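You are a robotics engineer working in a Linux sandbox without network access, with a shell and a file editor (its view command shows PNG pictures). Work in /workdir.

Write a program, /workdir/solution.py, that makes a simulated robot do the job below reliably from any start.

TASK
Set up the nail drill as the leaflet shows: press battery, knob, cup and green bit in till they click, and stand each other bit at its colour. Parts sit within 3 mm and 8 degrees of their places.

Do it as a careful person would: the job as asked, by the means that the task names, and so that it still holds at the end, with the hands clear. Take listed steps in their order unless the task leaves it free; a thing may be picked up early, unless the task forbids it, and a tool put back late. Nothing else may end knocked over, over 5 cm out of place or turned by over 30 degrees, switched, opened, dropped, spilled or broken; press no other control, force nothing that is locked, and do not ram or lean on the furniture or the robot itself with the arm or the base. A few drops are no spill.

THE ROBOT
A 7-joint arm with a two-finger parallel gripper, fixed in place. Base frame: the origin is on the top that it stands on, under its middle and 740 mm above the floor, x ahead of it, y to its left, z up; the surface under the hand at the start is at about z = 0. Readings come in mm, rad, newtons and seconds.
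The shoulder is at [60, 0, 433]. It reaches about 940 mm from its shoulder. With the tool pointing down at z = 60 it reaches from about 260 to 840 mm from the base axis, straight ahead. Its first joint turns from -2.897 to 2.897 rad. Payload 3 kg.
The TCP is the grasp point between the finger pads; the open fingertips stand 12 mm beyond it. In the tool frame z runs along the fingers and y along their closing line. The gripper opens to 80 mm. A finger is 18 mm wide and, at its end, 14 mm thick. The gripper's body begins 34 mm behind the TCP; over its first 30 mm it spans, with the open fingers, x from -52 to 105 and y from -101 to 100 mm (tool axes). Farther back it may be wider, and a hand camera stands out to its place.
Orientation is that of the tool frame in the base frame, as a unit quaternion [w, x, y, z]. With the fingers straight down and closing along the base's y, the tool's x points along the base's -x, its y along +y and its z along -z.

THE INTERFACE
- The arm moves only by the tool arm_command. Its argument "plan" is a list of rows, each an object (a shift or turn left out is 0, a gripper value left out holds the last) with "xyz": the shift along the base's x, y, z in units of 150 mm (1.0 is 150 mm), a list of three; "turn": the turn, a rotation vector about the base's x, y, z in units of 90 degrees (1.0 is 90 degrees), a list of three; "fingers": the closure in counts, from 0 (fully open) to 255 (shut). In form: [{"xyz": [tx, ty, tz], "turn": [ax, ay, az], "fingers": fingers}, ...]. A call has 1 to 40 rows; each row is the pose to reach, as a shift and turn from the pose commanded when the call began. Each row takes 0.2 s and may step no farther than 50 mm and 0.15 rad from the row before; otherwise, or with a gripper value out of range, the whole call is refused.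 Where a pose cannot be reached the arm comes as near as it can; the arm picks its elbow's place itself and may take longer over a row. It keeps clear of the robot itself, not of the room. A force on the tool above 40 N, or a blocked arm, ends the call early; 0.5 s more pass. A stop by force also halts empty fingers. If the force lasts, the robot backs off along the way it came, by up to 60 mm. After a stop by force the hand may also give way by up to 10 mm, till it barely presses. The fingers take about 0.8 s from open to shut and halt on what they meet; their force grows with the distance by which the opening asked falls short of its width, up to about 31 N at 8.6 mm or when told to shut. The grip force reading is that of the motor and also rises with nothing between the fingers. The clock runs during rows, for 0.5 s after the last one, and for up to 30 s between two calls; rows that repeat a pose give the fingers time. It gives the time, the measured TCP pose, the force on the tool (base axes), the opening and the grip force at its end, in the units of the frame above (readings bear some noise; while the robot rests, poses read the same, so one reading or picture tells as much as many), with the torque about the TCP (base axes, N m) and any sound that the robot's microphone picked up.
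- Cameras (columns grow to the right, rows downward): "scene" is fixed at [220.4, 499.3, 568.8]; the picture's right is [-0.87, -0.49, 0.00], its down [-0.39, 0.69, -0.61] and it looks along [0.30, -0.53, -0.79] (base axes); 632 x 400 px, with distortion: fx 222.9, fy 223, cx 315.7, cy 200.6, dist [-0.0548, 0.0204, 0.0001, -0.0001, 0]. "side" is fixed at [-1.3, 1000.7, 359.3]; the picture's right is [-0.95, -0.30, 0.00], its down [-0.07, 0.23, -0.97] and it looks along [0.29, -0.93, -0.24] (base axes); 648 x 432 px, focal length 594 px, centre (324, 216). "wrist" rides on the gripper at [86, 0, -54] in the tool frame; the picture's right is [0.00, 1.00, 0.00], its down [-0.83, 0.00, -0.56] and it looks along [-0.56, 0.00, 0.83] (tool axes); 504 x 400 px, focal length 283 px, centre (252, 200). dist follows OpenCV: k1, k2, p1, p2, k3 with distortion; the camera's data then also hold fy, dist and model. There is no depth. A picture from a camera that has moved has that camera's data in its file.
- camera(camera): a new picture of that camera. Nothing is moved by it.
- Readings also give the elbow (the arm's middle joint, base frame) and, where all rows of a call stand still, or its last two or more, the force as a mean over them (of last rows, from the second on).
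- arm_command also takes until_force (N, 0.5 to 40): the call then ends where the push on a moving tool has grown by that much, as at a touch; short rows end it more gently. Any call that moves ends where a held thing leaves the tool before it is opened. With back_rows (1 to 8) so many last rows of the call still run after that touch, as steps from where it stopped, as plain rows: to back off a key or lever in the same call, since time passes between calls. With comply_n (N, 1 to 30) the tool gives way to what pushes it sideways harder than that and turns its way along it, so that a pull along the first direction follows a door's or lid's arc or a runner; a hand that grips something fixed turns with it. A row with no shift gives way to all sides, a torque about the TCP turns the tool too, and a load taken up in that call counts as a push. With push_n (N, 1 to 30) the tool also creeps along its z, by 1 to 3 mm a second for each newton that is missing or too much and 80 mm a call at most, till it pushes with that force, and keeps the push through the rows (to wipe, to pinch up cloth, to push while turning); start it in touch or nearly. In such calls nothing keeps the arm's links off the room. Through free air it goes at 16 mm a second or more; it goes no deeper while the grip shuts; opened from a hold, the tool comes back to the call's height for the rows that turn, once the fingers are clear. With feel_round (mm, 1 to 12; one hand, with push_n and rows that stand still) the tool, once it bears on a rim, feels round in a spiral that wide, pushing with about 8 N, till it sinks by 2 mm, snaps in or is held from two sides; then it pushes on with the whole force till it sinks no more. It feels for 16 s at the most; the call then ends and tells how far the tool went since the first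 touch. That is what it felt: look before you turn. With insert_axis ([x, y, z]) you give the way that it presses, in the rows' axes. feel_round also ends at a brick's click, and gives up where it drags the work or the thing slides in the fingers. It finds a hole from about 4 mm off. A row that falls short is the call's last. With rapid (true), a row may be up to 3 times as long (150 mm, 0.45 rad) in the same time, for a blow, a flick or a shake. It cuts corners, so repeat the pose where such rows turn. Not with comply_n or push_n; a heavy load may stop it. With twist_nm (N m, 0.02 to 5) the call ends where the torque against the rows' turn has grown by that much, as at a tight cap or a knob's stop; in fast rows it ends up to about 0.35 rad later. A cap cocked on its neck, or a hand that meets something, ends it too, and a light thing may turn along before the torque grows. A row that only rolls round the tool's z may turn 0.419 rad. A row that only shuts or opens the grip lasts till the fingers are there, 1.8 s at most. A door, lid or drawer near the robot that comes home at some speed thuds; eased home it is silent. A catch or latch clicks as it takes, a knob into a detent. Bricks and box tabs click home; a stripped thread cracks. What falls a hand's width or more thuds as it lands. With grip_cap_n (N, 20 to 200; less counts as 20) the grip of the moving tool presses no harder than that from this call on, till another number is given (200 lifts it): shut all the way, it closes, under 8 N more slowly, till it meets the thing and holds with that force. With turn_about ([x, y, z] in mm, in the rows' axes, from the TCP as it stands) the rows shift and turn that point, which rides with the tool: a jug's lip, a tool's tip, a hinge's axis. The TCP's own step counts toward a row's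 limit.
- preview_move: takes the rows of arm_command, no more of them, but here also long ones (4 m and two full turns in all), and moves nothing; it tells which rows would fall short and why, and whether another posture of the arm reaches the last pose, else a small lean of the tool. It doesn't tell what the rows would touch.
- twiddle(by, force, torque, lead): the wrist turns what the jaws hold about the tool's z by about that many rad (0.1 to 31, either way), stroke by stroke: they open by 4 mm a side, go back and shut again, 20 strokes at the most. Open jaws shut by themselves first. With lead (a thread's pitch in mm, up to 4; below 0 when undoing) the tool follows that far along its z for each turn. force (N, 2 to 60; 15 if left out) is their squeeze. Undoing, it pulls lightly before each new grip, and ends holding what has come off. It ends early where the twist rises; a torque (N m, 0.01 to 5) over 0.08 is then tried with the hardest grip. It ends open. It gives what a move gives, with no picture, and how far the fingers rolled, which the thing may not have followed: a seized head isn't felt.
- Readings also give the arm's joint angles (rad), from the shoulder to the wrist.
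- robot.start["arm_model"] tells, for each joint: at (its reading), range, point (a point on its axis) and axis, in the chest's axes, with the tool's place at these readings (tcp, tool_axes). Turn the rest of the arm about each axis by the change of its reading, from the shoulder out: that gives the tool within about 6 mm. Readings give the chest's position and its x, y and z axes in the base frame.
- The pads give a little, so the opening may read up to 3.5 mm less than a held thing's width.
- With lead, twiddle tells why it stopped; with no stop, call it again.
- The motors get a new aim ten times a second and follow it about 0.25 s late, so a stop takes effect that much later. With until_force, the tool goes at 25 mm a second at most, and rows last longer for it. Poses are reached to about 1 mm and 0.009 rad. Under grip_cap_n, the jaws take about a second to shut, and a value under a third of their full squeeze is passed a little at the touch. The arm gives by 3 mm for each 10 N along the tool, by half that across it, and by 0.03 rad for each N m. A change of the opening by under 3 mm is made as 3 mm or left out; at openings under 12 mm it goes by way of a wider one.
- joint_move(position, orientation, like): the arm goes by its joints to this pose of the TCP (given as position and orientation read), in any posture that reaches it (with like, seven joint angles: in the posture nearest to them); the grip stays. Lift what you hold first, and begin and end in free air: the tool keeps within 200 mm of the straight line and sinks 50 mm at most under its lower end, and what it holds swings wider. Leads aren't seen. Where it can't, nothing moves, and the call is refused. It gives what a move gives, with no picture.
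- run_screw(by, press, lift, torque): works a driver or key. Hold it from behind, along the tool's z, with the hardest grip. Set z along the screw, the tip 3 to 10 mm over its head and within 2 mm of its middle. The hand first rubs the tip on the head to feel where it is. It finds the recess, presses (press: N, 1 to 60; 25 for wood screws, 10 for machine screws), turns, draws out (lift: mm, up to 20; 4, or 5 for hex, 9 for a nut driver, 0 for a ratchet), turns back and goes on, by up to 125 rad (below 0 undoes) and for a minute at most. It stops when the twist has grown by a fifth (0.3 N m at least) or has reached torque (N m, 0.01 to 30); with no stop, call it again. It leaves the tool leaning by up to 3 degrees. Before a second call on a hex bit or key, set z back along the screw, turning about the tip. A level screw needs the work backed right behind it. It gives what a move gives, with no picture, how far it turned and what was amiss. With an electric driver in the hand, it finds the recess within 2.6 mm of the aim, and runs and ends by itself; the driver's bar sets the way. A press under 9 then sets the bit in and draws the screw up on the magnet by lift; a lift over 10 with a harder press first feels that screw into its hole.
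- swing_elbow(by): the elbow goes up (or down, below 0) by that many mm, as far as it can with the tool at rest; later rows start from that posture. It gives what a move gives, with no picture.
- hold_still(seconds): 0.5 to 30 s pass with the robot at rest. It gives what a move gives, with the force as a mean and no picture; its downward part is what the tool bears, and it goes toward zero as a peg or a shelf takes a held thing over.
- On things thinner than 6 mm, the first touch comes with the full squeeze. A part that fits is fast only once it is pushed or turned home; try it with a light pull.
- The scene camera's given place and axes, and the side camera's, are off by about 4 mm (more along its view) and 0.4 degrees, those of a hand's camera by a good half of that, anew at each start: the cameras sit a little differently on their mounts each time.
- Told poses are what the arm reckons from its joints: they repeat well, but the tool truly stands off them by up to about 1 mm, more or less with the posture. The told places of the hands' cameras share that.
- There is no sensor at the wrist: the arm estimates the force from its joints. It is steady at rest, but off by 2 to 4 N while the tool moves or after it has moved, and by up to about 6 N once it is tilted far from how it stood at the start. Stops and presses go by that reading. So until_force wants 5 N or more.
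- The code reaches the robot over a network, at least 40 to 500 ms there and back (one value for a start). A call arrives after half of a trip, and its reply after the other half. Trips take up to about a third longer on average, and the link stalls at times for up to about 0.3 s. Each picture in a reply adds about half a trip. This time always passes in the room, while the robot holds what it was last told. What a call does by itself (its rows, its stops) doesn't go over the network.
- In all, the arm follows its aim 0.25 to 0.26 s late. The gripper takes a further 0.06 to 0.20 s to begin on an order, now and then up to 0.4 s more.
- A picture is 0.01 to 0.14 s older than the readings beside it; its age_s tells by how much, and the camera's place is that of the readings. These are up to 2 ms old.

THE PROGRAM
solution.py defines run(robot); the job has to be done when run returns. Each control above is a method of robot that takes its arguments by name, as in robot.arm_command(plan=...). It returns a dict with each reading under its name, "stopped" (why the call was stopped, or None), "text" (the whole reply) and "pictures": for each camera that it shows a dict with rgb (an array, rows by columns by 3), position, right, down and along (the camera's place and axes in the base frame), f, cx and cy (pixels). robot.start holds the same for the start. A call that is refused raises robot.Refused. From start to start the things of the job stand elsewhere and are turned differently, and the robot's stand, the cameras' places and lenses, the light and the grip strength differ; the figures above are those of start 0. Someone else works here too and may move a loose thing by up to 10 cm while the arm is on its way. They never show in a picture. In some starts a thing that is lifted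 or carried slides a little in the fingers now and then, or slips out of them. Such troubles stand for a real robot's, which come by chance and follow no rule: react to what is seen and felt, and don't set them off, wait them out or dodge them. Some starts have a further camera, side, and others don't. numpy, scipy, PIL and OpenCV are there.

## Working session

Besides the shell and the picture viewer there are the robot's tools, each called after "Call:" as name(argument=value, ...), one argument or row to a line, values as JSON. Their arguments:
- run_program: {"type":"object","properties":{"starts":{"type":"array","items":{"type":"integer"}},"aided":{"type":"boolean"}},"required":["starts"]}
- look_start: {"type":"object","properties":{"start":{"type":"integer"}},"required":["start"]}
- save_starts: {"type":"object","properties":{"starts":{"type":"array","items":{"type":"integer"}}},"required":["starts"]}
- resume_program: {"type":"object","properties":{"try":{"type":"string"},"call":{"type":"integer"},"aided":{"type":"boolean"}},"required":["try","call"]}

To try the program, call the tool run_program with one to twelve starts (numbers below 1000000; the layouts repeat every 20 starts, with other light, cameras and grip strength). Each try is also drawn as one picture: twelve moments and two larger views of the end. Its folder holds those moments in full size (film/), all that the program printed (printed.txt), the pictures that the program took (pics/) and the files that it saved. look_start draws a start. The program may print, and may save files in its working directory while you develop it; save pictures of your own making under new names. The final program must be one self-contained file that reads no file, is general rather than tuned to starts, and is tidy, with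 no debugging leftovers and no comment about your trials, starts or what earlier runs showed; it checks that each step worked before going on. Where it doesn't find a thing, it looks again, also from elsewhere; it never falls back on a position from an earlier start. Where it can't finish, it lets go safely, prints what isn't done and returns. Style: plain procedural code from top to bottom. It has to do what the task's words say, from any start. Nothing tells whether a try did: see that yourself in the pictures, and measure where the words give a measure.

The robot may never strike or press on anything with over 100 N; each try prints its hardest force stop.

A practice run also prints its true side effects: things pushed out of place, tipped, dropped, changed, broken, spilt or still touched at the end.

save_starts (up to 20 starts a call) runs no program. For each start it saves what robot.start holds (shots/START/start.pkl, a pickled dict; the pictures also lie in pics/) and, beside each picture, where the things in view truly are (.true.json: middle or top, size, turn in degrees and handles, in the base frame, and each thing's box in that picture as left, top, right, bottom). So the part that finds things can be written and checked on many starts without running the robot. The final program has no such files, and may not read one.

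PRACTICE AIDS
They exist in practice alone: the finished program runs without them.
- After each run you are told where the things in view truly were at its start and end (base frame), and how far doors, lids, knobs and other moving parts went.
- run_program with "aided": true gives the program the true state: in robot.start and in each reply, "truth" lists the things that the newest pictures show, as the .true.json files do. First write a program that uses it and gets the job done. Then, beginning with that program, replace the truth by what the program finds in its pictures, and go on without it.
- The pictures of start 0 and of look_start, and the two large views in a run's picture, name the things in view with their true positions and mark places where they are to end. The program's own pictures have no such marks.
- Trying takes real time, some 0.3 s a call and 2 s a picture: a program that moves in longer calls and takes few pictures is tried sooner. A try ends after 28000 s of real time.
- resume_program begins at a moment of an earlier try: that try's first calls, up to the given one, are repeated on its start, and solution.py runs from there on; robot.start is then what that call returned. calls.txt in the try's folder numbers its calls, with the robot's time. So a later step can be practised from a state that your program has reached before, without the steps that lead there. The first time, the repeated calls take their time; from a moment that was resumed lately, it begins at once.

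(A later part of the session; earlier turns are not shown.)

Call:
run_program(
  starts=[0,4,8],
  aided=true,
)

```text
start 0: the program ran to its end; ended at 93 s after 65 calls; force stops 0; side effects: none; picture: runs/006_start0/film.png
truly, at the start (base frame, mm): nail drill dock middle [327.0, 165.0, 26.0], turned 162.0 degrees; drill handpiece middle [303.0, 368.0, 59.0], turned 82.0 degrees; polishing bit middle [310.0, -129.0, 28.0], turned 100.0 degrees; polishing bit middle [178.0, -70.0, 29.0], turned 100.0 degrees; polishing bit middle [334.0, -42.0, 29.0], turned 100.0 degrees; polishing bit middle [257.0, -56.0, 27.0], turned 100.0 degrees; drill battery pack middle [194.0, 454.0, 49.0], turned -78.0 degrees; speed knob middle [209.0, 377.0, 29.0], turned 82.0 degrees; handpiece cup middle [485.0, 463.0, 15.0], turned 63.0 degrees; polishing bit middle [226.0, -143.0, 30.0], turned 100.0 degrees; nail drill leaflet middle [554.0, 199.0, 133.0], turned -90.0 degrees; nail drill parts board middle [263.0, -95.0, 10.0], turned -80.0 degrees
truly, at the end (base frame, mm): nail drill dock middle [327.0, 165.0, 26.0], turned 162.0 degrees; drill handpiece middle [303.0, 368.0, 59.0], turned 82.0 degrees; polishing bit middle [310.0, -129.0, 28.0], turned 100.0 degrees; polishing bit middle [178.0, -70.0, 29.0], turned 100.0 degrees; polishing bit middle [334.0, -42.0, 29.0], turned 100.0 degrees; polishing bit middle [257.0, -56.0, 27.0], turned 100.0 degrees; drill battery pack middle [194.0, 454.0, 49.0], turned -78.0 degrees; speed knob middle [209.0, 377.0, 29.0], turned 82.0 degrees; handpiece cup middle [485.0, 463.0, 15.0], turned 63.0 degrees; polishing bit middle [226.0, -143.0, 30.0], turned 100.0 degrees; nail drill leaflet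 middle [554.0, 199.0, 133.0], turned -90.0 degrees; nail drill parts board middle [263.0, -95.0, 10.0], turned -80.0 degrees; nail drill parts board middle [249.0, 411.0, 10.0], turned -98.0 degrees
jm [ 1.79  0.58 -0.64  2.91 -2.67  0.75  0.84] dq 0.086 dp [ 0.1  0.2 -0.4] 4.3 None
jm [ 0.25  0.29  0.05  2.61  0.39  0.69 -1.48] dq 0.029 dp [ 0.2  0.2 -0.2] 4.9 None
jm [-1.08  0.47  1.22  2.83  2.56  0.18 -0.48] dq 0.054 dp [ 0.1 -0.2 -0.3] 3.8 None
jm [ 0.4   0.43  0.22  2.34 -0.25  1.07 -0.12] dq 0.01 dp [-0.2 -0.8 -0.2] 4.6 None
jm [-0.18  0.36  0.12  2.7   1.05  0.9  -0.6 ] dq 0.025 dp [ 0.2 -0.6  0.1] 2.7 None
jm [-0.2   0.18  0.43  2.86  1.47  0.55 -0.28] dq 0.018 dp [0.5 0.2 0.6] 1.5 None
jm [-0.36  0.28  0.64  2.87  2.56  0.47 -0.12] dq 0.018 dp [-0.6  0.1 -0.2] 2.3 None
jm [ 0.63  0.44 -0.02  2.46 -0.1   0.77  0.24] dq 0.003 dp [-0.6  0.1 -0.4] 4.5 None
REFUSED [ 0.63  0.44 -0.02  2.46 -0.11  0.77  0.24] [ 2.09  0.4  -1.11  2.86 -1.41  0.33 -0.28] [284. 190. 143.] it found no way there; nothing moved
jm [ 0.31  0.14  0.1   2.87 -1.2   0.21 -0.2 ] dq 0.008 dp [-0.5 -0.2  0.6] 2.5 None
jm [ 0.74  0.28  0.08  2.54 -0.71  0.81 -1.56] dq 0.03 dp [-0.2  0.2  0.1] 2.8 None
jm [ 0.49  0.24  0.06  2.56 -0.25  0.66 -2.08] dq 0.016 dp [-0.2  0.5  0.3] 1.6 None
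jm [ 1.12  0.43 -0.    2.62 -1.18  0.93 -0.64] dq 0.01 dp [-0.1 -0.   0.1] 2.9 None
jm [ 0.01  0.2   0.41  2.81 -0.55  0.24 -2.36] dq 0.017 dp [-0.7 -0.3 -0.3] 3.1 None
jm [0.3  0.31 0.11 2.48 0.2  0.92 0.16] dq 0.023 dp [-0.1 -0.3  0.4] 4.3 None
jm [ 0.73  0.32  0.    2.42 -0.15  1.02  0.56] dq 0.021 dp [0.2 0.1 0.1] 1.6 None
jm [-0.08  0.03  0.71  2.89  1.89  0.24  0.48] dq 0.104 dp [ 0.2 -0.7  0.2] 3.6 None
jm [ 1.58  0.49 -0.67  2.72  2.55  0.26 -0.68] dq 0.009 dp [ 0.4 -0.3 -0.4] 3.6 None
jm [ 1.96  0.65 -0.66  2.73  1.88  0.01 -2.76] dq 0.051 dp [ 0.3  0.3 -0.5] 3.7 None
jm [ 1.1   0.25 -0.47  2.81  2.61  0.33  1.28] dq 0.064 dp [ 0.2 -0.2 -0.2] 6.2 None
jm [ 1.24  0.27 -0.24  2.62 -0.73  0.88 -0.32] dq 0.007 dp [ 0.3 -0.1  0.3] 5.4 None
jm [ 0.69  0.44 -0.08  2.45 -0.04  0.8  -0.48] dq 0.015 dp [0.4 0.2 0.4] 1.8 None
jm [ 0.85  0.2  -0.11  2.86 -1.93  0.51  0.12] dq 0.032 dp [0.1 0.2 0.3] 3.3 None
jm [-0.59  0.44  0.73  2.81 -1.03  0.2   0.96] dq 0.045 dp [-0.2 -0.4 -0.5] 3.2 None
jm [ 0.14  0.23  0.39  2.53 -0.08  0.92  0.16] dq 0.006 dp [-0.1  0.  -0. ] 2.1 None
jm [ 0.18  0.09  0.35  2.88  2.51  0.32 -0.08] dq 0.021 dp [ 0.6 -0.2 -0. ] 4.4 None
jm [ 0.22  0.27  0.23  2.81  2.47  0.38 -1.36] dq 0.054 dp [ 0.1 -0.   0.2] 2.6 None

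start 4: the program ran to its end; ended at 127 s after 64 calls; force stops 0; side effects: none; picture: runs/006_start4/film.png
truly, at the start (base frame, mm): nail drill dock middle [336.0, 193.0, 26.0], turned -15.0 degrees; drill handpiece middle [310.0, 383.0, 59.0], turned 90.0 degrees; polishing bit middle [294.0, -126.0, 28.0], turned 90.0 degrees; polishing bit middle [173.0, -46.0, 29.0], turned 91.0 degrees; polishing bit middle [331.0, -45.0, 29.0], turned 91.0 degrees; polishing bit middle [253.0, -45.0, 27.0], turned 91.0 degrees; drill battery pack middle [190.0, 453.0, 49.0], turned -70.0 degrees; speed knob middle [215.0, 378.0, 29.0], turned 90.0 degrees; handpiece cup middle [430.0, 431.0, 15.0], turned 83.0 degrees; polishing bit middle [208.0, -126.0, 30.0], turned 91.0 degrees; nail drill leaflet middle [560.0, 172.0, 133.0], turned -90.0 degrees; nail drill parts board middle [253.0, -85.0, 10.0], turned -89.0 degrees
truly, at the end (base frame, mm): nail drill dock middle [336.0, 193.0, 26.0], turned -15.0 degrees; drill handpiece middle [310.0, 383.0, 59.0], turned 90.0 degrees; polishing bit middle [294.0, -126.0, 28.0], turned 90.0 degrees; polishing bit middle [331.0, -45.0, 29.0], turned 91.0 degrees; polishing bit middle [253.0, -45.0, 27.0], turned 91.0 degrees; drill battery pack middle [190.0, 453.0, 49.0], turned -70.0 degrees; speed knob middle [215.0, 378.0, 29.0], turned 90.0 degrees; handpiece cup middle [430.0, 431.0, 15.0], turned 83.0 degrees; polishing bit middle [208.0, -126.0, 30.0], turned 91.0 degrees; nail drill parts board middle [250.0, 418.0, 10.0], turned -90.0 degrees; nail drill leaflet middle [560.0, 172.0, 133.0], turned -90.0 degrees; nail drill parts board middle [253.0, -85.0, 10.0], turned -89.0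 degrees
jm [ 1.41  0.45 -0.41  2.87 -2.62  0.8   0.56] dq 0.007 dp [ 0.5 -0.3 -0.6] 4.5 None
jm [ 0.18  0.32  0.17  2.57  0.36  0.69 -1.4 ] dq 0.047 dp [0.4 0.5 0.2] 5.7 None
jm [0.02 0.11 0.45 2.88 2.33 0.46 0.2 ] dq 0.108 dp [-0.   0.   0.1] 4.4 None
jm [ 0.7   0.46 -0.02  2.26 -0.1   1.09 -0.2 ] dq 0.042 dp [-0.1 -0.3  0.1] 5.0 None
jm [ 0.02  0.36  0.01  2.67  1.16  0.94 -0.6 ] dq 0.028 dp [ 0.2 -0.1  0.1] 3.4 None
jm [-0.53  0.28  0.83  2.82  1.48  0.42 -0.24] dq 0.033 dp [-0.1  0.   0. ] 3.0 None
jm [0.14 0.25 0.3  2.84 2.6  0.51 0.04] dq 0.009 dp [0.5 0.1 0.3] 3.2 None
jm [ 0.78  0.48 -0.12  2.39 -0.    0.81  0.2 ] dq 0.011 dp [-0.1  0.2 -0.1] 5.3 None
jm [ 1.69  0.27 -0.71  2.79 -1.41  0.51 -0.32] dq 0.064 dp [-0.  -0.1  0.1] 3.5 None
jm [ 0.88  0.25 -0.3   2.73 -2.01  0.09 -3.2 ] dq 0.013 dp [ 0.2 -0.1  0.3] 5.6 None
jm [-1.02  0.83  0.42  2.69 -2.12 -0.36  1.6 ] dq 0.089 dp [-0.2  0.1 -0.6] 8.0 None
jm [-0.11  0.21  0.58  2.8  -1.2   0.32 -0.16] dq 0.02 dp [-0.2 -0.4 -0. ] 3.9 None
jm [ 0.54  0.34  0.3   2.45 -0.75  0.89 -1.52] dq 0.008 dp [-0.1 -0.2 -0.4] 3.6 None
jm [ 0.46  0.28  0.13  2.48 -0.26  0.71 -2.04] dq 0.011 dp [ 0.5 -0.2 -0. ] 2.4 None
jm [ 1.19  0.18 -0.12  2.83 -1.53  0.76 -0.08] dq 0.015 dp [0.1 0.2 0.3] 4.5 None
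jm [ 0.29  0.21  0.24  2.75 -0.37  0.25 -2.44] dq 0.04 dp [ 0.3 -0.2 -0.2] 4.8 None
jm [0.46 0.34 0.01 2.42 0.27 0.96 0.16] dq 0.004 dp [-0.1 -0.2 -0.1] 5.2 None
jm [ 0.79  0.36 -0.03  2.34 -0.11  1.06  0.56] dq 0.048 dp [ 0.1  0.4 -0.1] 2.2 None
jm [ 1.    0.07 -0.29  2.83  1.89  0.25  0.56] dq 0.109 dp [-0.1 -0.1 -0.4] 4.5 None
jm [ 1.71  0.55 -0.71  2.67  2.42  0.26 -0.44] dq 0.009 dp [-0.1 -0.3 -0.4] 3.0 None
jm [ 1.81  0.57 -0.55  2.76  1.4  -0.1  -2.32] dq 0.005 dp [-0.  -0.4 -0.7] 4.3 None
jm [ 1.25  0.29 -0.53  2.75  2.6   0.31  1.4 ] dq 0.058 dp [-0.3 -0.   0.3] 6.8 None
jm [ 1.28  0.32 -0.26  2.53 -0.67  0.91 -0.36] dq 0.037 dp [ 0.2 -0.1  0.2] 6.0 None
jm [ 0.43  0.05  0.13  2.96 -2.68  0.38  1.64] dq 0.065 dp [ 0.1  0.3 -0.2] 4.5 None
jm [ 0.23  0.52  0.37  2.36 -0.32  0.88 -0.24] dq 0.004 dp [-0.   0.5 -0.7] 4.8 None
jm [ 0.72  0.23  0.07  2.8  -1.83  0.54  0.04] dq 0.028 dp [-0.4  0.2  0.1] 3.8 None

start 8: the program ran to its end; ended at 96 s after 66 calls; force stops 0; side effects: none; picture: runs/006_start8/film.png
truly, at the start (base frame, mm): nail drill dock middle [318.0, 162.0, 26.0], turned 87.0 degrees; drill handpiece middle [317.0, 367.0, 59.0], turned 97.0 degrees; polishing bit middle [310.0, -135.0, 28.0], turned 95.0 degrees; polishing bit middle [183.0, -64.0, 29.0], turned 95.0 degrees; polishing bit middle [341.0, -51.0, 29.0], turned 95.0 degrees; polishing bit middle [268.0, 27.0, 4.0], turned 139.0 degrees; drill battery pack middle [190.0, 422.0, 49.0], turned -63.0 degrees; speed knob middle [224.0, 351.0, 29.0], turned 97.0 degrees; handpiece cup middle [304.0, 441.0, 30.0], turned 97.0 degrees; polishing bit middle [224.0, -141.0, 30.0], turned 95.0 degrees; nail drill leaflet middle [569.0, 76.0, 133.0], turned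 -91.0 degrees; nail drill parts board middle [266.0, -97.0, 10.0], turned -85.0 degrees
truly, at the end (base frame, mm): nail drill dock middle [318.0, 162.0, 26.0], turned 87.0 degrees; drill handpiece middle [317.0, 367.0, 59.0], turned 97.0 degrees; polishing bit middle [310.0, -135.0, 28.0], turned 95.0 degrees; polishing bit middle [341.0, -51.0, 29.0], turned 95.0 degrees; polishing bit middle [268.0, 27.0, 4.0], turned 139.0 degrees; drill battery pack middle [190.0, 422.0, 49.0], turned -63.0 degrees; speed knob middle [224.0, 351.0, 29.0], turned 97.0 degrees; handpiece cup middle [304.0, 441.0, 30.0], turned 97.0 degrees; polishing bit middle [224.0, -141.0, 30.0], turned 95.0 degrees; nail drill parts board middle [254.0, 395.0, 10.0], turned -83.0 degrees; nail drill leaflet middle [569.0, 76.0, 133.0], turned -91.0 degrees; nail drill parts board middle [266.0, -97.0, 10.0], turned -85.0 degrees
REFUSED [ 0.44 -0.19 -0.72  2.61 -0.2   0.68 -0.12] [ 1.95  0.65 -0.68  2.92 -2.65  0.71  0.96] [269. 148.  92.] it found no way there; nothing moved
jm [ 0.22  0.27  0.08  2.64  0.39  0.67 -1.48] dq 0.021 dp [-0.1  0.6 -0.5] 2.8 None
jm [-1.12  0.48  1.23  2.85  2.58  0.18 -0.52] dq 0.085 dp [ 0.5 -0.2  0.4] 4.0 None
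jm [ 0.42  0.41  0.21  2.37 -0.24  1.05 -0.12] dq 0.023 dp [-0.2  0.  -0.5] 4.7 None
jm [-0.04  0.35 -0.03  2.71  1.09  0.94 -0.64] dq 0.021 dp [-0.4 -0.3 -0.3] 2.8 None
jm [ 0.46  0.42 -0.08  2.42  0.45  0.94  1.28] dq 0.003 dp [ 0.5  0.  -0.5] 3.7 None
jm [-0.7   0.25  0.91  2.89  1.42  0.44 -0.28] dq 0.016 dp [ 0.3 -0.3  0. ] 3.1 None
jm [0.16 0.39 0.13 2.43 0.47 0.91 1.6 ] dq 0.005 dp [-0.  -0.1 -0.1] 3.6 None
jm [-0.25  0.25  0.55  2.91  2.55  0.51 -0.08] dq 0.006 dp [-0.1  0.6 -0. ] 3.9 None
jm [ 0.74  0.43 -0.11  2.49 -0.04  0.75  0.2 ] dq 0.017 dp [-0.6  0.2 -0.1] 4.5 None
jm [ 1.92  0.28 -0.95  2.88 -1.48  0.46 -0.24] dq 0.077 dp [ 0.3 -0.1 -0.2] 3.0 None
jm [ 1.12  0.26 -0.52  2.75 -2.37  0.05 -2.8 ] dq 0.01 dp [-0.   0.2 -0.4] 4.5 None
jm [ 0.27  0.13  0.14  2.89 -1.24  0.21 -0.16] dq 0.045 dp [ 0.1  0.1 -0.3] 4.7 None
jm [ 0.81  0.26  0.02  2.57 -0.69  0.79 -1.56] dq 0.028 dp [-0.1  0.1 -0.1] 2.9 None
jm [ 0.52  0.22  0.03  2.59 -0.25  0.65 -2.08] dq 0.026 dp [0.6 0.4 0.2] 1.8 None
jm [ 1.22  0.42 -0.08  2.64 -1.14  0.9  -0.64] dq 0.051 dp [0.1 0.2 0.2] 3.0 None
jm [-0.13  0.2   0.53  2.83 -0.65  0.24 -2.28] dq 0.021 dp [-0.2  0.2 -0.3] 3.3 None
jm [0.29 0.29 0.12 2.51 0.2  0.91 0.16] dq 0.022 dp [ 0.2 -0.3 -0. ] 4.3 None
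jm [ 0.76  0.3  -0.02  2.45 -0.14  1.01  0.56] dq 0.019 dp [ 0.6  0.1 -0.1] 1.8 None
jm [-0.83  0.33  1.32  2.77  2.35 -0.04 -0.2 ] dq 0.05 dp [-0.  -0.1 -0. ] 4.4 None
jm [ 0.38  0.56  0.13  2.19 -0.01  1.22  0.24] dq 0.014 dp [-0.1 -0.6 -0.4] 4.1 None
REFUSED [ 0.37  0.56  0.14  2.19 -0.01  1.22  0.25] [-1.33  0.49  1.4   3.   -2.65  0.46 -0.92] [293. 142. 169.] it found no way there; nothing moved
jm [ 1.28  0.36 -0.07  2.85 -1.66  0.9  -0.2 ] dq 0.038 dp [0.2 0.2 0.3] 3.4 None
jm [ 0.88  0.23 -0.27  2.81 -1.81  0.3   0.16] dq 0.013 dp [-0.1  0.1  0.1] 1.9 None
jm [-1.08  0.65  0.98  2.84 -2.61  0.36 -0.72] dq 0.013 dp [ 0.1  0.4 -0.2] 4.3 None
jm [ 0.62  0.27  0.36  2.62 -0.88  0.99 -0.2 ] dq 0.007 dp [ 0.2  0.1 -0.1] 3.8 None
jm [ 0.52  0.43  0.07  2.48 -0.14  0.79 -0.4 ] dq 0.013 dp [0.3 0.3 0.3] 2.0 None
jm [ 1.08  0.2  -0.3   2.87 -1.93  0.48  0.16] dq 0.04 dp [-0.3  0.3 -0. ] 3.5 None
```

```bash
cd /workdir; ls runs; cat runs/00[678]_start*/printed.txt | cut -c1-190
```

```text
002_start1
003_start0
004_start0
005_start0
006_start0
006_start4
006_start8
jm [ 1.79  0.58 -0.64  2.91 -2.67  0.75  0.84] dq 0.086 dp [ 0.1  0.2 -0.4] 4.3 None
jm [ 0.25  0.29  0.05  2.61  0.39  0.69 -1.48] dq 0.029 dp [ 0.2  0.2 -0.2] 4.9 None
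jm [-1.08  0.47  1.22  2.83  2.56  0.18 -0.48] dq 0.054 dp [ 0.1 -0.2 -0.3] 3.8 None
jm [ 0.4   0.43  0.22  2.34 -0.25  1.07 -0.12] dq 0.01 dp [-0.2 -0.8 -0.2] 4.6 None
jm [-0.18  0.36  0.12  2.7   1.05  0.9  -0.6 ] dq 0.025 dp [ 0.2 -0.6  0.1] 2.7 None
jm [-0.2   0.18  0.43  2.86  1.47  0.55 -0.28] dq 0.018 dp [0.5 0.2 0.6] 1.5 None
jm [-0.36  0.28  0.64  2.87  2.56  0.47 -0.12] dq 0.018 dp [-0.6  0.1 -0.2] 2.3 None
jm [ 0.63  0.44 -0.02  2.46 -0.1   0.77  0.24] dq 0.003 dp [-0.6  0.1 -0.4] 4.5 None
REFUSED [ 0.63  0.44 -0.02  2.46 -0.11  0.77  0.24] [ 2.09  0.4  -1.11  2.86 -1.41  0.33 -0.28] [284. 190. 143.] it found no way there; nothing moved
jm [ 0.31  0.14  0.1   2.87 -1.2   0.21 -0.2 ] dq 0.008 dp [-0.5 -0.2  0.6] 2.5 None
jm [ 0.74  0.28  0.08  2.54 -0.71  0.81 -1.56] dq 0.03 dp [-0.2  0.2  0.1] 2.8 None
jm [ 0.49  0.24  0.06  2.56 -0.25  0.66 -2.08] dq 0.016 dp [-0.2  0.5  0.3] 1.6 None
jm [ 1.12  0.43 -0.    2.62 -1.18  0.93 -0.64] dq 0.01 dp [-0.1 -0.   0.1] 2.9 None
jm [ 0.01  0.2   0.41  2.81 -0.55  0.24 -2.36] dq 0.017 dp [-0.7 -0.3 -0.3] 3.1 None
jm [0.3  0.31 0.11 2.48 0.2  0.92 0.16] dq 0.023 dp [-0.1 -0.3  0.4] 4.3 None
jm [ 0.73  0.32  0.    2.42 -0.15  1.02  0.56] dq 0.021 dp [0.2 0.1 0.1] 1.6 None
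jm [-0.08  0.03  0.71  2.89  1.89  0.24  0.48] dq 0.104 dp [ 0.2 -0.7  0.2] 3.6 None
jm [ 1.58  0.49 -0.67  2.72  2.55  0.26 -0.68] dq 0.009 dp [ 0.4 -0.3 -0.4] 3.6 None
jm [ 1.96  0.65 -0.66  2.73  1.88  0.01 -2.76] dq 0.051 dp [ 0.3  0.3 -0.5] 3.7 None
jm [ 1.1   0.25 -0.47  2.81  2.61  0.33  1.28] dq 0.064 dp [ 0.2 -0.2 -0.2] 6.2 None
jm [ 1.24  0.27 -0.24  2.62 -0.73  0.88 -0.32] dq 0.007 dp [ 0.3 -0.1  0.3] 5.4 None
jm [ 0.69  0.44 -0.08  2.45 -0.04  0.8  -0.48] dq 0.015 dp [0.4 0.2 0.4] 1.8 None
jm [ 0.85  0.2  -0.11  2.86 -1.93  0.51  0.12] dq 0.032 dp [0.1 0.2 0.3] 3.3 None
jm [-0.59  0.44  0.73  2.81 -1.03  0.2   0.96] dq 0.045 dp [-0.2 -0.4 -0.5] 3.2 None
jm [ 0.14  0.23  0.39  2.53 -0.08  0.92  0.16] dq 0.006 dp [-0.1  0.  -0. ] 2.1 None
jm [ 0.18  0.09  0.35  2.88  2.51  0.32 -0.08] dq 0.021 dp [ 0.6 -0.2 -0. ] 4.4 None
jm [ 0.22  0.27  0.23  2.81  2.47  0.38 -1.36] dq 0.054 dp [ 0.1 -0.   0.2] 2.6 None
jm [ 1.41  0.45 -0.41  2.87 -2.62  0.8   0.56] dq 0.007 dp [ 0.5 -0.3 -0.6] 4.5 None
jm [ 0.18  0.32  0.17  2.57  0.36  0.69 -1.4 ] dq 0.047 dp [0.4 0.5 0.2] 5.7 None
jm [0.02 0.11 0.45 2.88 2.33 0.46 0.2 ] dq 0.108 dp [-0.   0.   0.1] 4.4 None
jm [ 0.7   0.46 -0.02  2.26 -0.1   1.09 -0.2 ] dq 0.042 dp [-0.1 -0.3  0.1] 5.0 None
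jm [ 0.02  0.36  0.01  2.67  1.16  0.94 -0.6 ] dq 0.028 dp [ 0.2 -0.1  0.1] 3.4 None
jm [-0.53  0.28  0.83  2.82  1.48  0.42 -0.24] dq 0.033 dp [-0.1  0.   0. ] 3.0 None
jm [0.14 0.25 0.3  2.84 2.6  0.51 0.04] dq 0.009 dp [0.5 0.1 0.3] 3.2 None
jm [ 0.78  0.48 -0.12  2.39 -0.    0.81  0.2 ] dq 0.011 dp [-0.1  0.2 -0.1] 5.3 None
jm [ 1.69  0.27 -0.71  2.79 -1.41  0.51 -0.32] dq 0.064 dp [-0.  -0.1  0.1] 3.5 None
jm [ 0.88  0.25 -0.3   2.73 -2.01  0.09 -3.2 ] dq 0.013 dp [ 0.2 -0.1  0.3] 5.6 None
jm [-1.02  0.83  0.42  2.69 -2.12 -0.36  1.6 ] dq 0.089 dp [-0.2  0.1 -0.6] 8.0 None
jm [-0.11  0.21  0.58  2.8  -1.2   0.32 -0.16] dq 0.02 dp [-0.2 -0.4 -0. ] 3.9 None
jm [ 0.54  0.34  0.3   2.45 -0.75  0.89 -1.52] dq 0.008 dp [-0.1 -0.2 -0.4] 3.6 None
jm [ 0.46  0.28  0.13  2.48 -0.26  0.71 -2.04] dq 0.011 dp [ 0.5 -0.2 -0. ] 2.4 None
jm [ 1.19  0.18 -0.12  2.83 -1.53  0.76 -0.08] dq 0.015 dp [0.1 0.2 0.3] 4.5 None
jm [ 0.29  0.21  0.24  2.75 -0.37  0.25 -2.44] dq 0.04 dp [ 0.3 -0.2 -0.2] 4.8 None
jm [0.46 0.34 0.01 2.42 0.27 0.96 0.16] dq 0.004 dp [-0.1 -0.2 -0.1] 5.2 None
jm [ 0.79  0.36 -0.03  2.34 -0.11  1.06  0.56] dq 0.048 dp [ 0.1  0.4 -0.1] 2.2 None
jm [ 1.    0.07 -0.29  2.83  1.89  0.25  0.56] dq 0.109 dp [-0.1 -0.1 -0.4] 4.5 None
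jm [ 1.71  0.55 -0.71  2.67  2.42  0.26 -0.44] dq 0.009 dp [-0.1 -0.3 -0.4] 3.0 None
jm [ 1.81  0.57 -0.55  2.76  1.4  -0.1  -2.32] dq 0.005 dp [-0.  -0.4 -0.7] 4.3 None
jm [ 1.25  0.29 -0.53  2.75  2.6   0.31  1.4 ] dq 0.058 dp [-0.3 -0.   0.3] 6.8 None
jm [ 1.28  0.32 -0.26  2.53 -0.67  0.91 -0.36] dq 0.037 dp [ 0.2 -0.1  0.2] 6.0 None
jm [ 0.43  0.05  0.13  2.96 -2.68  0.38  1.64] dq 0.065 dp [ 0.1  0.3 -0.2] 4.5 None
jm [ 0.23  0.52  0.37  2.36 -0.32  0.88 -0.24] dq 0.004 dp [-0.   0.5 -0.7] 4.8 None
jm [ 0.72  0.23  0.07  2.8  -1.83  0.54  0.04] dq 0.028 dp [-0.4  0.2  0.1] 3.8 None
REFUSED [ 0.44 -0.19 -0.72  2.61 -0.2   0.68 -0.12] [ 1.95  0.65 -0.68  2.92 -2.65  0.71  0.96] [269. 148.  92.] it found no way there; nothing moved
jm [ 0.22  0.27  0.08  2.64  0.39  0.67 -1.48] dq 0.021 dp [-0.1  0.6 -0.5] 2.8 None
jm [-1.12  0.48  1.23  2.85  2.58  0.18 -0.52] dq 0.085 dp [ 0.5 -0.2  0.4] 4.0 None
jm [ 0.42  0.41  0.21  2.37 -0.24  1.05 -0.12] dq 0.023 dp [-0.2  0.  -0.5] 4.7 None
jm [-0.04  0.35 -0.03  2.71  1.09  0.94 -0.64] dq 0.021 dp [-0.4 -0.3 -0.3] 2.8 None
jm [ 0.46  0.42 -0.08  2.42  0.45  0.94  1.28] dq 0.003 dp [ 0.5  0.  -0.5] 3.7 None
jm [-0.7   0.25  0.91  2.89  1.42  0.44 -0.28] dq 0.016 dp [ 0.3 -0.3  0. ] 3.1 None
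jm [0.16 0.39 0.13 2.43 0.47 0.91 1.6 ] dq 0.005 dp [-0.  -0.1 -0.1] 3.6 None
jm [-0.25  0.25  0.55  2.91  2.55  0.51 -0.08] dq 0.006 dp [-0.1  0.6 -0. ] 3.9 None
jm [ 0.74  0.43 -0.11  2.49 -0.04  0.75  0.2 ] dq 0.017 dp [-0.6  0.2 -0.1] 4.5 None
jm [ 1.92  0.28 -0.95  2.88 -1.48  0.46 -0.24] dq 0.077 dp [ 0.3 -0.1 -0.2] 3.0 None
jm [ 1.12  0.26 -0.52  2.75 -2.37  0.05 -2.8 ] dq 0.01 dp [-0.   0.2 -0.4] 4.5 None
jm [ 0.27  0.13  0.14  2.89 -1.24  0.21 -0.16] dq 0.045 dp [ 0.1  0.1 -0.3] 4.7 None
jm [ 0.81  0.26  0.02  2.57 -0.69  0.79 -1.56] dq 0.028 dp [-0.1  0.1 -0.1] 2.9 None
jm [ 0.52  0.22  0.03  2.59 -0.25  0.65 -2.08] dq 0.026 dp [0.6 0.4 0.2] 1.8 None
jm [ 1.22  0.42 -0.08  2.64 -1.14  0.9  -0.64] dq 0.051 dp [0.1 0.2 0.2] 3.0 None
jm [-0.13  0.2   0.53  2.83 -0.65  0.24 -2.28] dq 0.021 dp [-0.2  0.2 -0.3] 3.3 None
jm [0.29 0.29 0.12 2.51 0.2  0.91 0.16] dq 0.022 dp [ 0.2 -0.3 -0. ] 4.3 None
jm [ 0.76  0.3  -0.02  2.45 -0.14  1.01  0.56] dq 0.019 dp [ 0.6  0.1 -0.1] 1.8 None
jm [-0.83  0.33  1.32  2.77  2.35 -0.04 -0.2 ] dq 0.05 dp [-0.  -0.1 -0. ] 4.4 None
jm [ 0.38  0.56  0.13  2.19 -0.01  1.22  0.24] dq 0.014 dp [-0.1 -0.6 -0.4] 4.1 None
REFUSED [ 0.37  0.56  0.14  2.19 -0.01  1.22  0.25] [-1.33  0.49  1.4   3.   -2.65  0.46 -0.92] [293. 142. 169.] it found no way there; nothing moved
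jm [ 1.28  0.36 -0.07  2.85 -1.66  0.9  -0.2 ] dq 0.038 dp [0.2 0.2 0.3] 3.4 None
jm [ 0.88  0.23 -0.27  2.81 -1.81  0.3   0.16] dq 0.013 dp [-0.1  0.1  0.1] 1.9 None
jm [-1.08  0.65  0.98  2.84 -2.61  0.36 -0.72] dq 0.013 dp [ 0.1  0.4 -0.2] 4.3 None
jm [ 0.62  0.27  0.36  2.62 -0.88  0.99 -0.2 ] dq 0.007 dp [ 0.2  0.1 -0.1] 3.8 None
jm [ 0.52  0.43  0.07  2.48 -0.14  0.79 -0.4 ] dq 0.013 dp [0.3 0.3 0.3] 2.0 None
jm [ 1.08  0.2  -0.3   2.87 -1.93  0.48  0.16] dq 0.04 dp [-0.3  0.3 -0. ] 3.5 None
```

```bash
cd /workdir; ls . src dev runs; cat src/a_head.py; cat src/b_arm.py
```

```text
.:
dev
out
pics
runs
shots
solution.py
src
start0

dev:
ba0.py
base.py
kin.py
mont.py
pk.py
t1.py
x_common.py
x_survey.py
x_test.py

runs:
002_start1
003_start0
004_start0
005_start0
006_start0
006_start4
006_start8

src:
a_head.py
b_arm.py
"""Set up the nail drill: battery, knob, cup, handpiece, green bit, then the other bits.

Lengths are in mm. A pose is a pair (position, rotation matrix) in the base frame.
"""
import cv2
import numpy as np
from scipy.optimize import least_squares
from scipy.spatial.transform import Rotation

X, Y, Z = np.eye(3)

# What the program knows at the moment: the robot, its last readings and the things found.
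state = {}
things = {}


class Failed(Exception):
    """A step did not work."""


# ---------------------------------------------------------------- geometry

def unit(v):
    v = np.asarray(v, float)
    return v / (np.linalg.norm(v, axis=-1, keepdims=True) + 1e-12)


def turn(vector):
    return Rotation.from_rotvec(vector).as_matrix()


def turn_between(start, end):
    return Rotation.from_matrix(end @ start.T).as_rotvec()


def heading(angle):
    return np.stack([np.cos(angle), np.sin(angle), 0 * angle], -1)


def frame(z, x=X):
    """The rotation with this z axis whose x axis is nearest to x."""
    z = unit(z)
    if abs(unit(x) @ z) > 0.9999:
        x = np.roll(z, 1)
    x = unit(x - z * (x @ z))
    return np.stack([x, np.cross(z, x), z], 1)


def angle_between(a, b):
    return np.degrees(np.arccos(np.clip(unit(a) @ unit(b), -1, 1)))


def compose(a, b):
    return a[0] + a[1] @ b[0], a[1] @ b[1]


def inverse(pose):
    return -pose[1].T @ pose[0], pose[1].T


def apply(pose, points):
    return np.asarray(points, float) @ pose[1].T + pose[0]


def shifted(pose, shift):
    return pose[0] + shift, pose[1]


def grid(*axes):
    return np.stack(np.meshgrid(*axes, indexing='ij'), -1).reshape(-1, len(axes))


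# ---------------------------------------------------------------- the arm and its room

SHOULDER = np.array([60.0, 0, 433])
JOINT_AXES = (2, 1, 2, 1, 2, 1, 2)
JOINT_STEPS = np.array([[0, 0, 0], [0, 0, 0], [0, 0, 316], [82.5, 0, 0], [-82.5, 0, 384],
                        [0, 0, 0], [-88, 0, 207]])
JOINT_LOW = np.array([-2.86, -1.72, -2.86, 0.11, -2.86, -0.57, -3.64])
JOINT_HIGH = np.array([2.86, 1.72, 2.86, 3.03, 2.86, 3.12, 2.07])
# Balls (x, y, z, radius) that cover the links, in the frame of the joint that carries them.
LINK_BALLS = {
    2: [(0, 0, -80, 65), (82, 45, 0, 65)],
    3: [(0, -45, 0, 65), (-80, 0, 90, 65)],
    4: [(0, 0, -220, 65), (0, 50, -165, 52), (0, 80, -115, 42), (0, 85, -65, 45), (0, 65, 0, 62)],
    5: [(0, 0, 0, 56), (-45, 0, 0, 56), (-88, 0, -40, 52), (-88, 0, 5, 52), (-88, 0, 45, 50)]}
CAMERA = (np.array([86.0, 0, -54]), frame([-0.5614, 0, 0.8275], Y))
TIP = 12.0


def block(pose, size, rounded=False):
    """An obstacle: a box, or a cylinder along its z."""
    return pose[0], pose[1], np.asarray(size, float) / 2, rounded


def upright(x, y, z, yaw=0.0):
    return np.array([x, y, z], float), turn(Z * yaw)


TABLE = block(upright(0, 0, -500), (4000, 4000, 1000))
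STAND = [block(upright(-25, 42, 85), (346, 346, 30)), block(upright(0, 0, 35), (280, 280, 70), True),
         block(upright(60, 0, 300), (160, 160, 400), True), block(upright(0, 0, 160), (200, 190, 120)),
         block(upright(60, 0, 433), (250, 250, 130), True), block(upright(-165, 165, 600), (90, 90, 1000), True)]


def shell(low, high, step):
    """Points on the faces of a box."""
    points = grid(*[np.linspace(a, b, int(np.ceil((b - a) / step)) + 1) for a, b in zip(low, high)])
    return points[((points == low) | (points == high)).any(1)]


def hand_points(gap):
    """Points on the hand (tool frame), each with the distance that it should keep from things."""
    pad = shell((-9, 0, -5), (9, 14, TIP), 6)
    pad = pad[(abs(pad[:, 0]) < 8) | (pad[:, 2] < TIP)]
    pad = np.vstack([pad, grid([-8, 8], [0, 7, 14], [10.3])])
    shank = np.vstack([grid([-10, 0, 10], [y - 10, y], [z]) for y, z in ((18, -11), (23, -17), (27, -23), (27, -29))])
    finger = np.vstack([pad, shank]) + Y * gap / 2
    lens = apply(CAMERA, shell((-16, -16, -28), (16, 16, 4), 16))
    stalk = np.linspace((35, 0, -90), (85, 0, -62), 5)
    body = np.vstack([shell((-20, -100, -70), (20, 100, -34), 15), shell((-52, -17, -80), (-28, 17, -41), 18),
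                      shell((-31, -103, -128), (31, 103, -85), 30), lens, stalk + 8 * Z,
                      grid([-50, -25], [-90, -60], [-135, -105])])
    points = np.vstack([finger, finger * (1, -1, 1), body])
    return points, np.r_[np.full(2 * len(pad) + 2 * len(shank), 1.0), np.full(len(body), 6.0)]


def distance_to(obstacle, points):
    centre, rotation, half, rounded = obstacle
    local = abs((points - centre) @ rotation)
    if rounded:
        local, half = np.stack([np.hypot(local[..., 0], local[..., 1]), local[..., 2]], -1), half[1:]
    local = local - half
    return np.sqrt((np.maximum(local, 0) ** 2).sum(-1)) + np.minimum(local.max(-1), 0)


def clearance(points, margins, obstacles):
    """For each set of points (sets by points by 3), the least spare distance to the obstacles, 40 at most."""
    spare = np.full(len(points), 40.0)
    middle = (points.max(1) + points.min(1)) / 2
    reach = np.linalg.norm(points.max(1) - middle, axis=1) + margins.max() + 40
    for obstacle in obstacles:
        near = np.flatnonzero((spare > -3) & (distance_to(obstacle, middle) < reach))
        if len(near):
            spare[near] = np.minimum(spare[near], (distance_to(obstacle, points[near]) - margins).min(1))
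    return spare


def spin(axis, angles):
    """Rotations about the y (1) or z (2) axis."""
    i, j = (axis + 1) % 3, (axis + 2) % 3
    rotation = np.zeros(np.shape(angles) + (3, 3))
    rotation[..., axis, axis] = 1
    rotation[..., i, i] = rotation[..., j, j] = np.cos(angles)
    rotation[..., j, i] = np.sin(angles)
    rotation[..., i, j] = -np.sin(angles)
    return rotation


def link_frames(joints):
    """The frames of the seven joints for many postures; the last one is the tool's."""
    position, rotation, frames = np.tile(SHOULDER, (len(joints), 1)), np.eye(3), []
    for k in range(7):
        position = position + rotation @ JOINT_STEPS[k]
        rotation = rotation @ spin(JOINT_AXES[k], joints[:, k])
        frames.append((position, rotation))
    return frames


def carried(frames, points):
    return frames[0][:, None] + np.asarray(points, float) @ frames[1].transpose(0, 2, 1)


def stacked(poses):
    return np.array([p for p, _ in poses]), np.array([r for _, r in poses])


def hand_clearance(poses, gap, obstacles):
    points, margins = hand_points(gap)
    fingers = margins < 2
    return np.minimum(clearance(carried(poses, points[fingers]), margins[fingers], obstacles),
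                      clearance(carried(poses, points[~fingers]), margins[~fingers], obstacles))


def arm_clearance(joints, obstacles):
    frames = link_frames(joints)
    spare = np.full(len(joints), 40.0)
    for link, balls in LINK_BALLS.items():
        balls = np.array(balls, float)
        spare = np.minimum(spare, clearance(carried(frames[link], balls[:, :3]), balls[:, 3] + 8, obstacles))
    return spare


def postures(pose, rolls=np.arange(-3.6, 2.05, 0.04)):
    """All postures that reach a pose, for these angles of the last joint."""
    hand = pose[1] @ spin(2, -rolls)
    span = pose[0] - hand @ JOINT_STEPS[6] - SHOULDER
    upper, lower = np.hypot(82.5, 316), np.hypot(82.5, 384)
    with np.errstate(invalid='ignore'):
        elbow = np.arccos(((span ** 2).sum(1) - upper ** 2 - lower ** 2) / (2 * upper * lower))
        elbow += np.arctan2(82.5, 316) + np.arctan2(82.5, 384)
        forearm = spin(1, -elbow) @ np.array([82.5, 0, 316]) + JOINT_STEPS[4]
        seen = np.einsum('nij,ni->nj', hand, span)
        spread = np.arccos(forearm[:, 2] / np.hypot(seen[:, 0], seen[:, 2]))
    found = []
    for side in (1, -1):
        wrist = (np.arctan2(-seen[:, 0], seen[:, 2]) + side * spread + 1) % (2 * np.pi) - 1
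        local = np.einsum('nij,nj->ni', spin(1, wrist), seen) * np.sign(forearm[:, :1])
        twist = np.arctan2(-local[:, 1], local[:, 0])
        top = hand @ spin(1, -wrist) @ spin(2, -twist) @ spin(1, -elbow)
        for lean in (1, -1):
            found.append(np.stack([np.arctan2(lean * top[:, 1, 2], lean * top[:, 0, 2]),
                                   lean * np.arccos(np.clip(top[:, 2, 2], -1, 1)),
                                   np.arctan2(lean * top[:, 2, 1], -lean * top[:, 2, 0]),
                                   elbow, twist, wrist, rolls], 1))
    found = np.vstack(found)
    return found[((found > JOINT_LOW) & (found < JOINT_HIGH)).all(1)]


def strain(joints):
    """How awkward postures are: near the joints' limits, or with the arm twisted."""
    room = np.minimum(joints - JOINT_LOW, JOINT_HIGH - joints)
    return ((np.maximum(0.3 - room, 0) / 0.15) ** 2).sum(-1) + 0.5 * joints[..., 2] ** 2 + 0.15 * joints[..., 4] ** 2


def follow(joints, pose):
    """The posture that the arm comes to on a straight way to a pose, or None where it cannot."""
    joints = np.array(joints, float)
    for _ in range(40):
        frames = link_frames(joints[None])
        position, rotation = frames[6][0][0], frames[6][1][0]
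        error = np.r_[(pose[0] - position) / 300, turn_between(rotation, pose[1])]
        if np.linalg.norm(error) < 1e-3:
            return joints
        axes = np.array([r[0][:, k] for (_, r), k in zip(frames, JOINT_AXES)])
        arms = position - np.array([p[0] for p, _ in frames])
        room = np.clip(np.minimum(joints - JOINT_LOW, JOINT_HIGH - joints) / 0.2, 0.02, 1)
        jacobian = np.hstack([np.cross(axes, arms) / 300, axes]).T * room
        step = room * (jacobian.T @ np.linalg.solve(jacobian @ jacobian.T + 1e-5 * np.eye(6), error))
        joints = np.clip(joints + step * min(1, 0.15 / abs(step).max()), JOINT_LOW + 0.01, JOINT_HIGH - 0.01)
    return None
```

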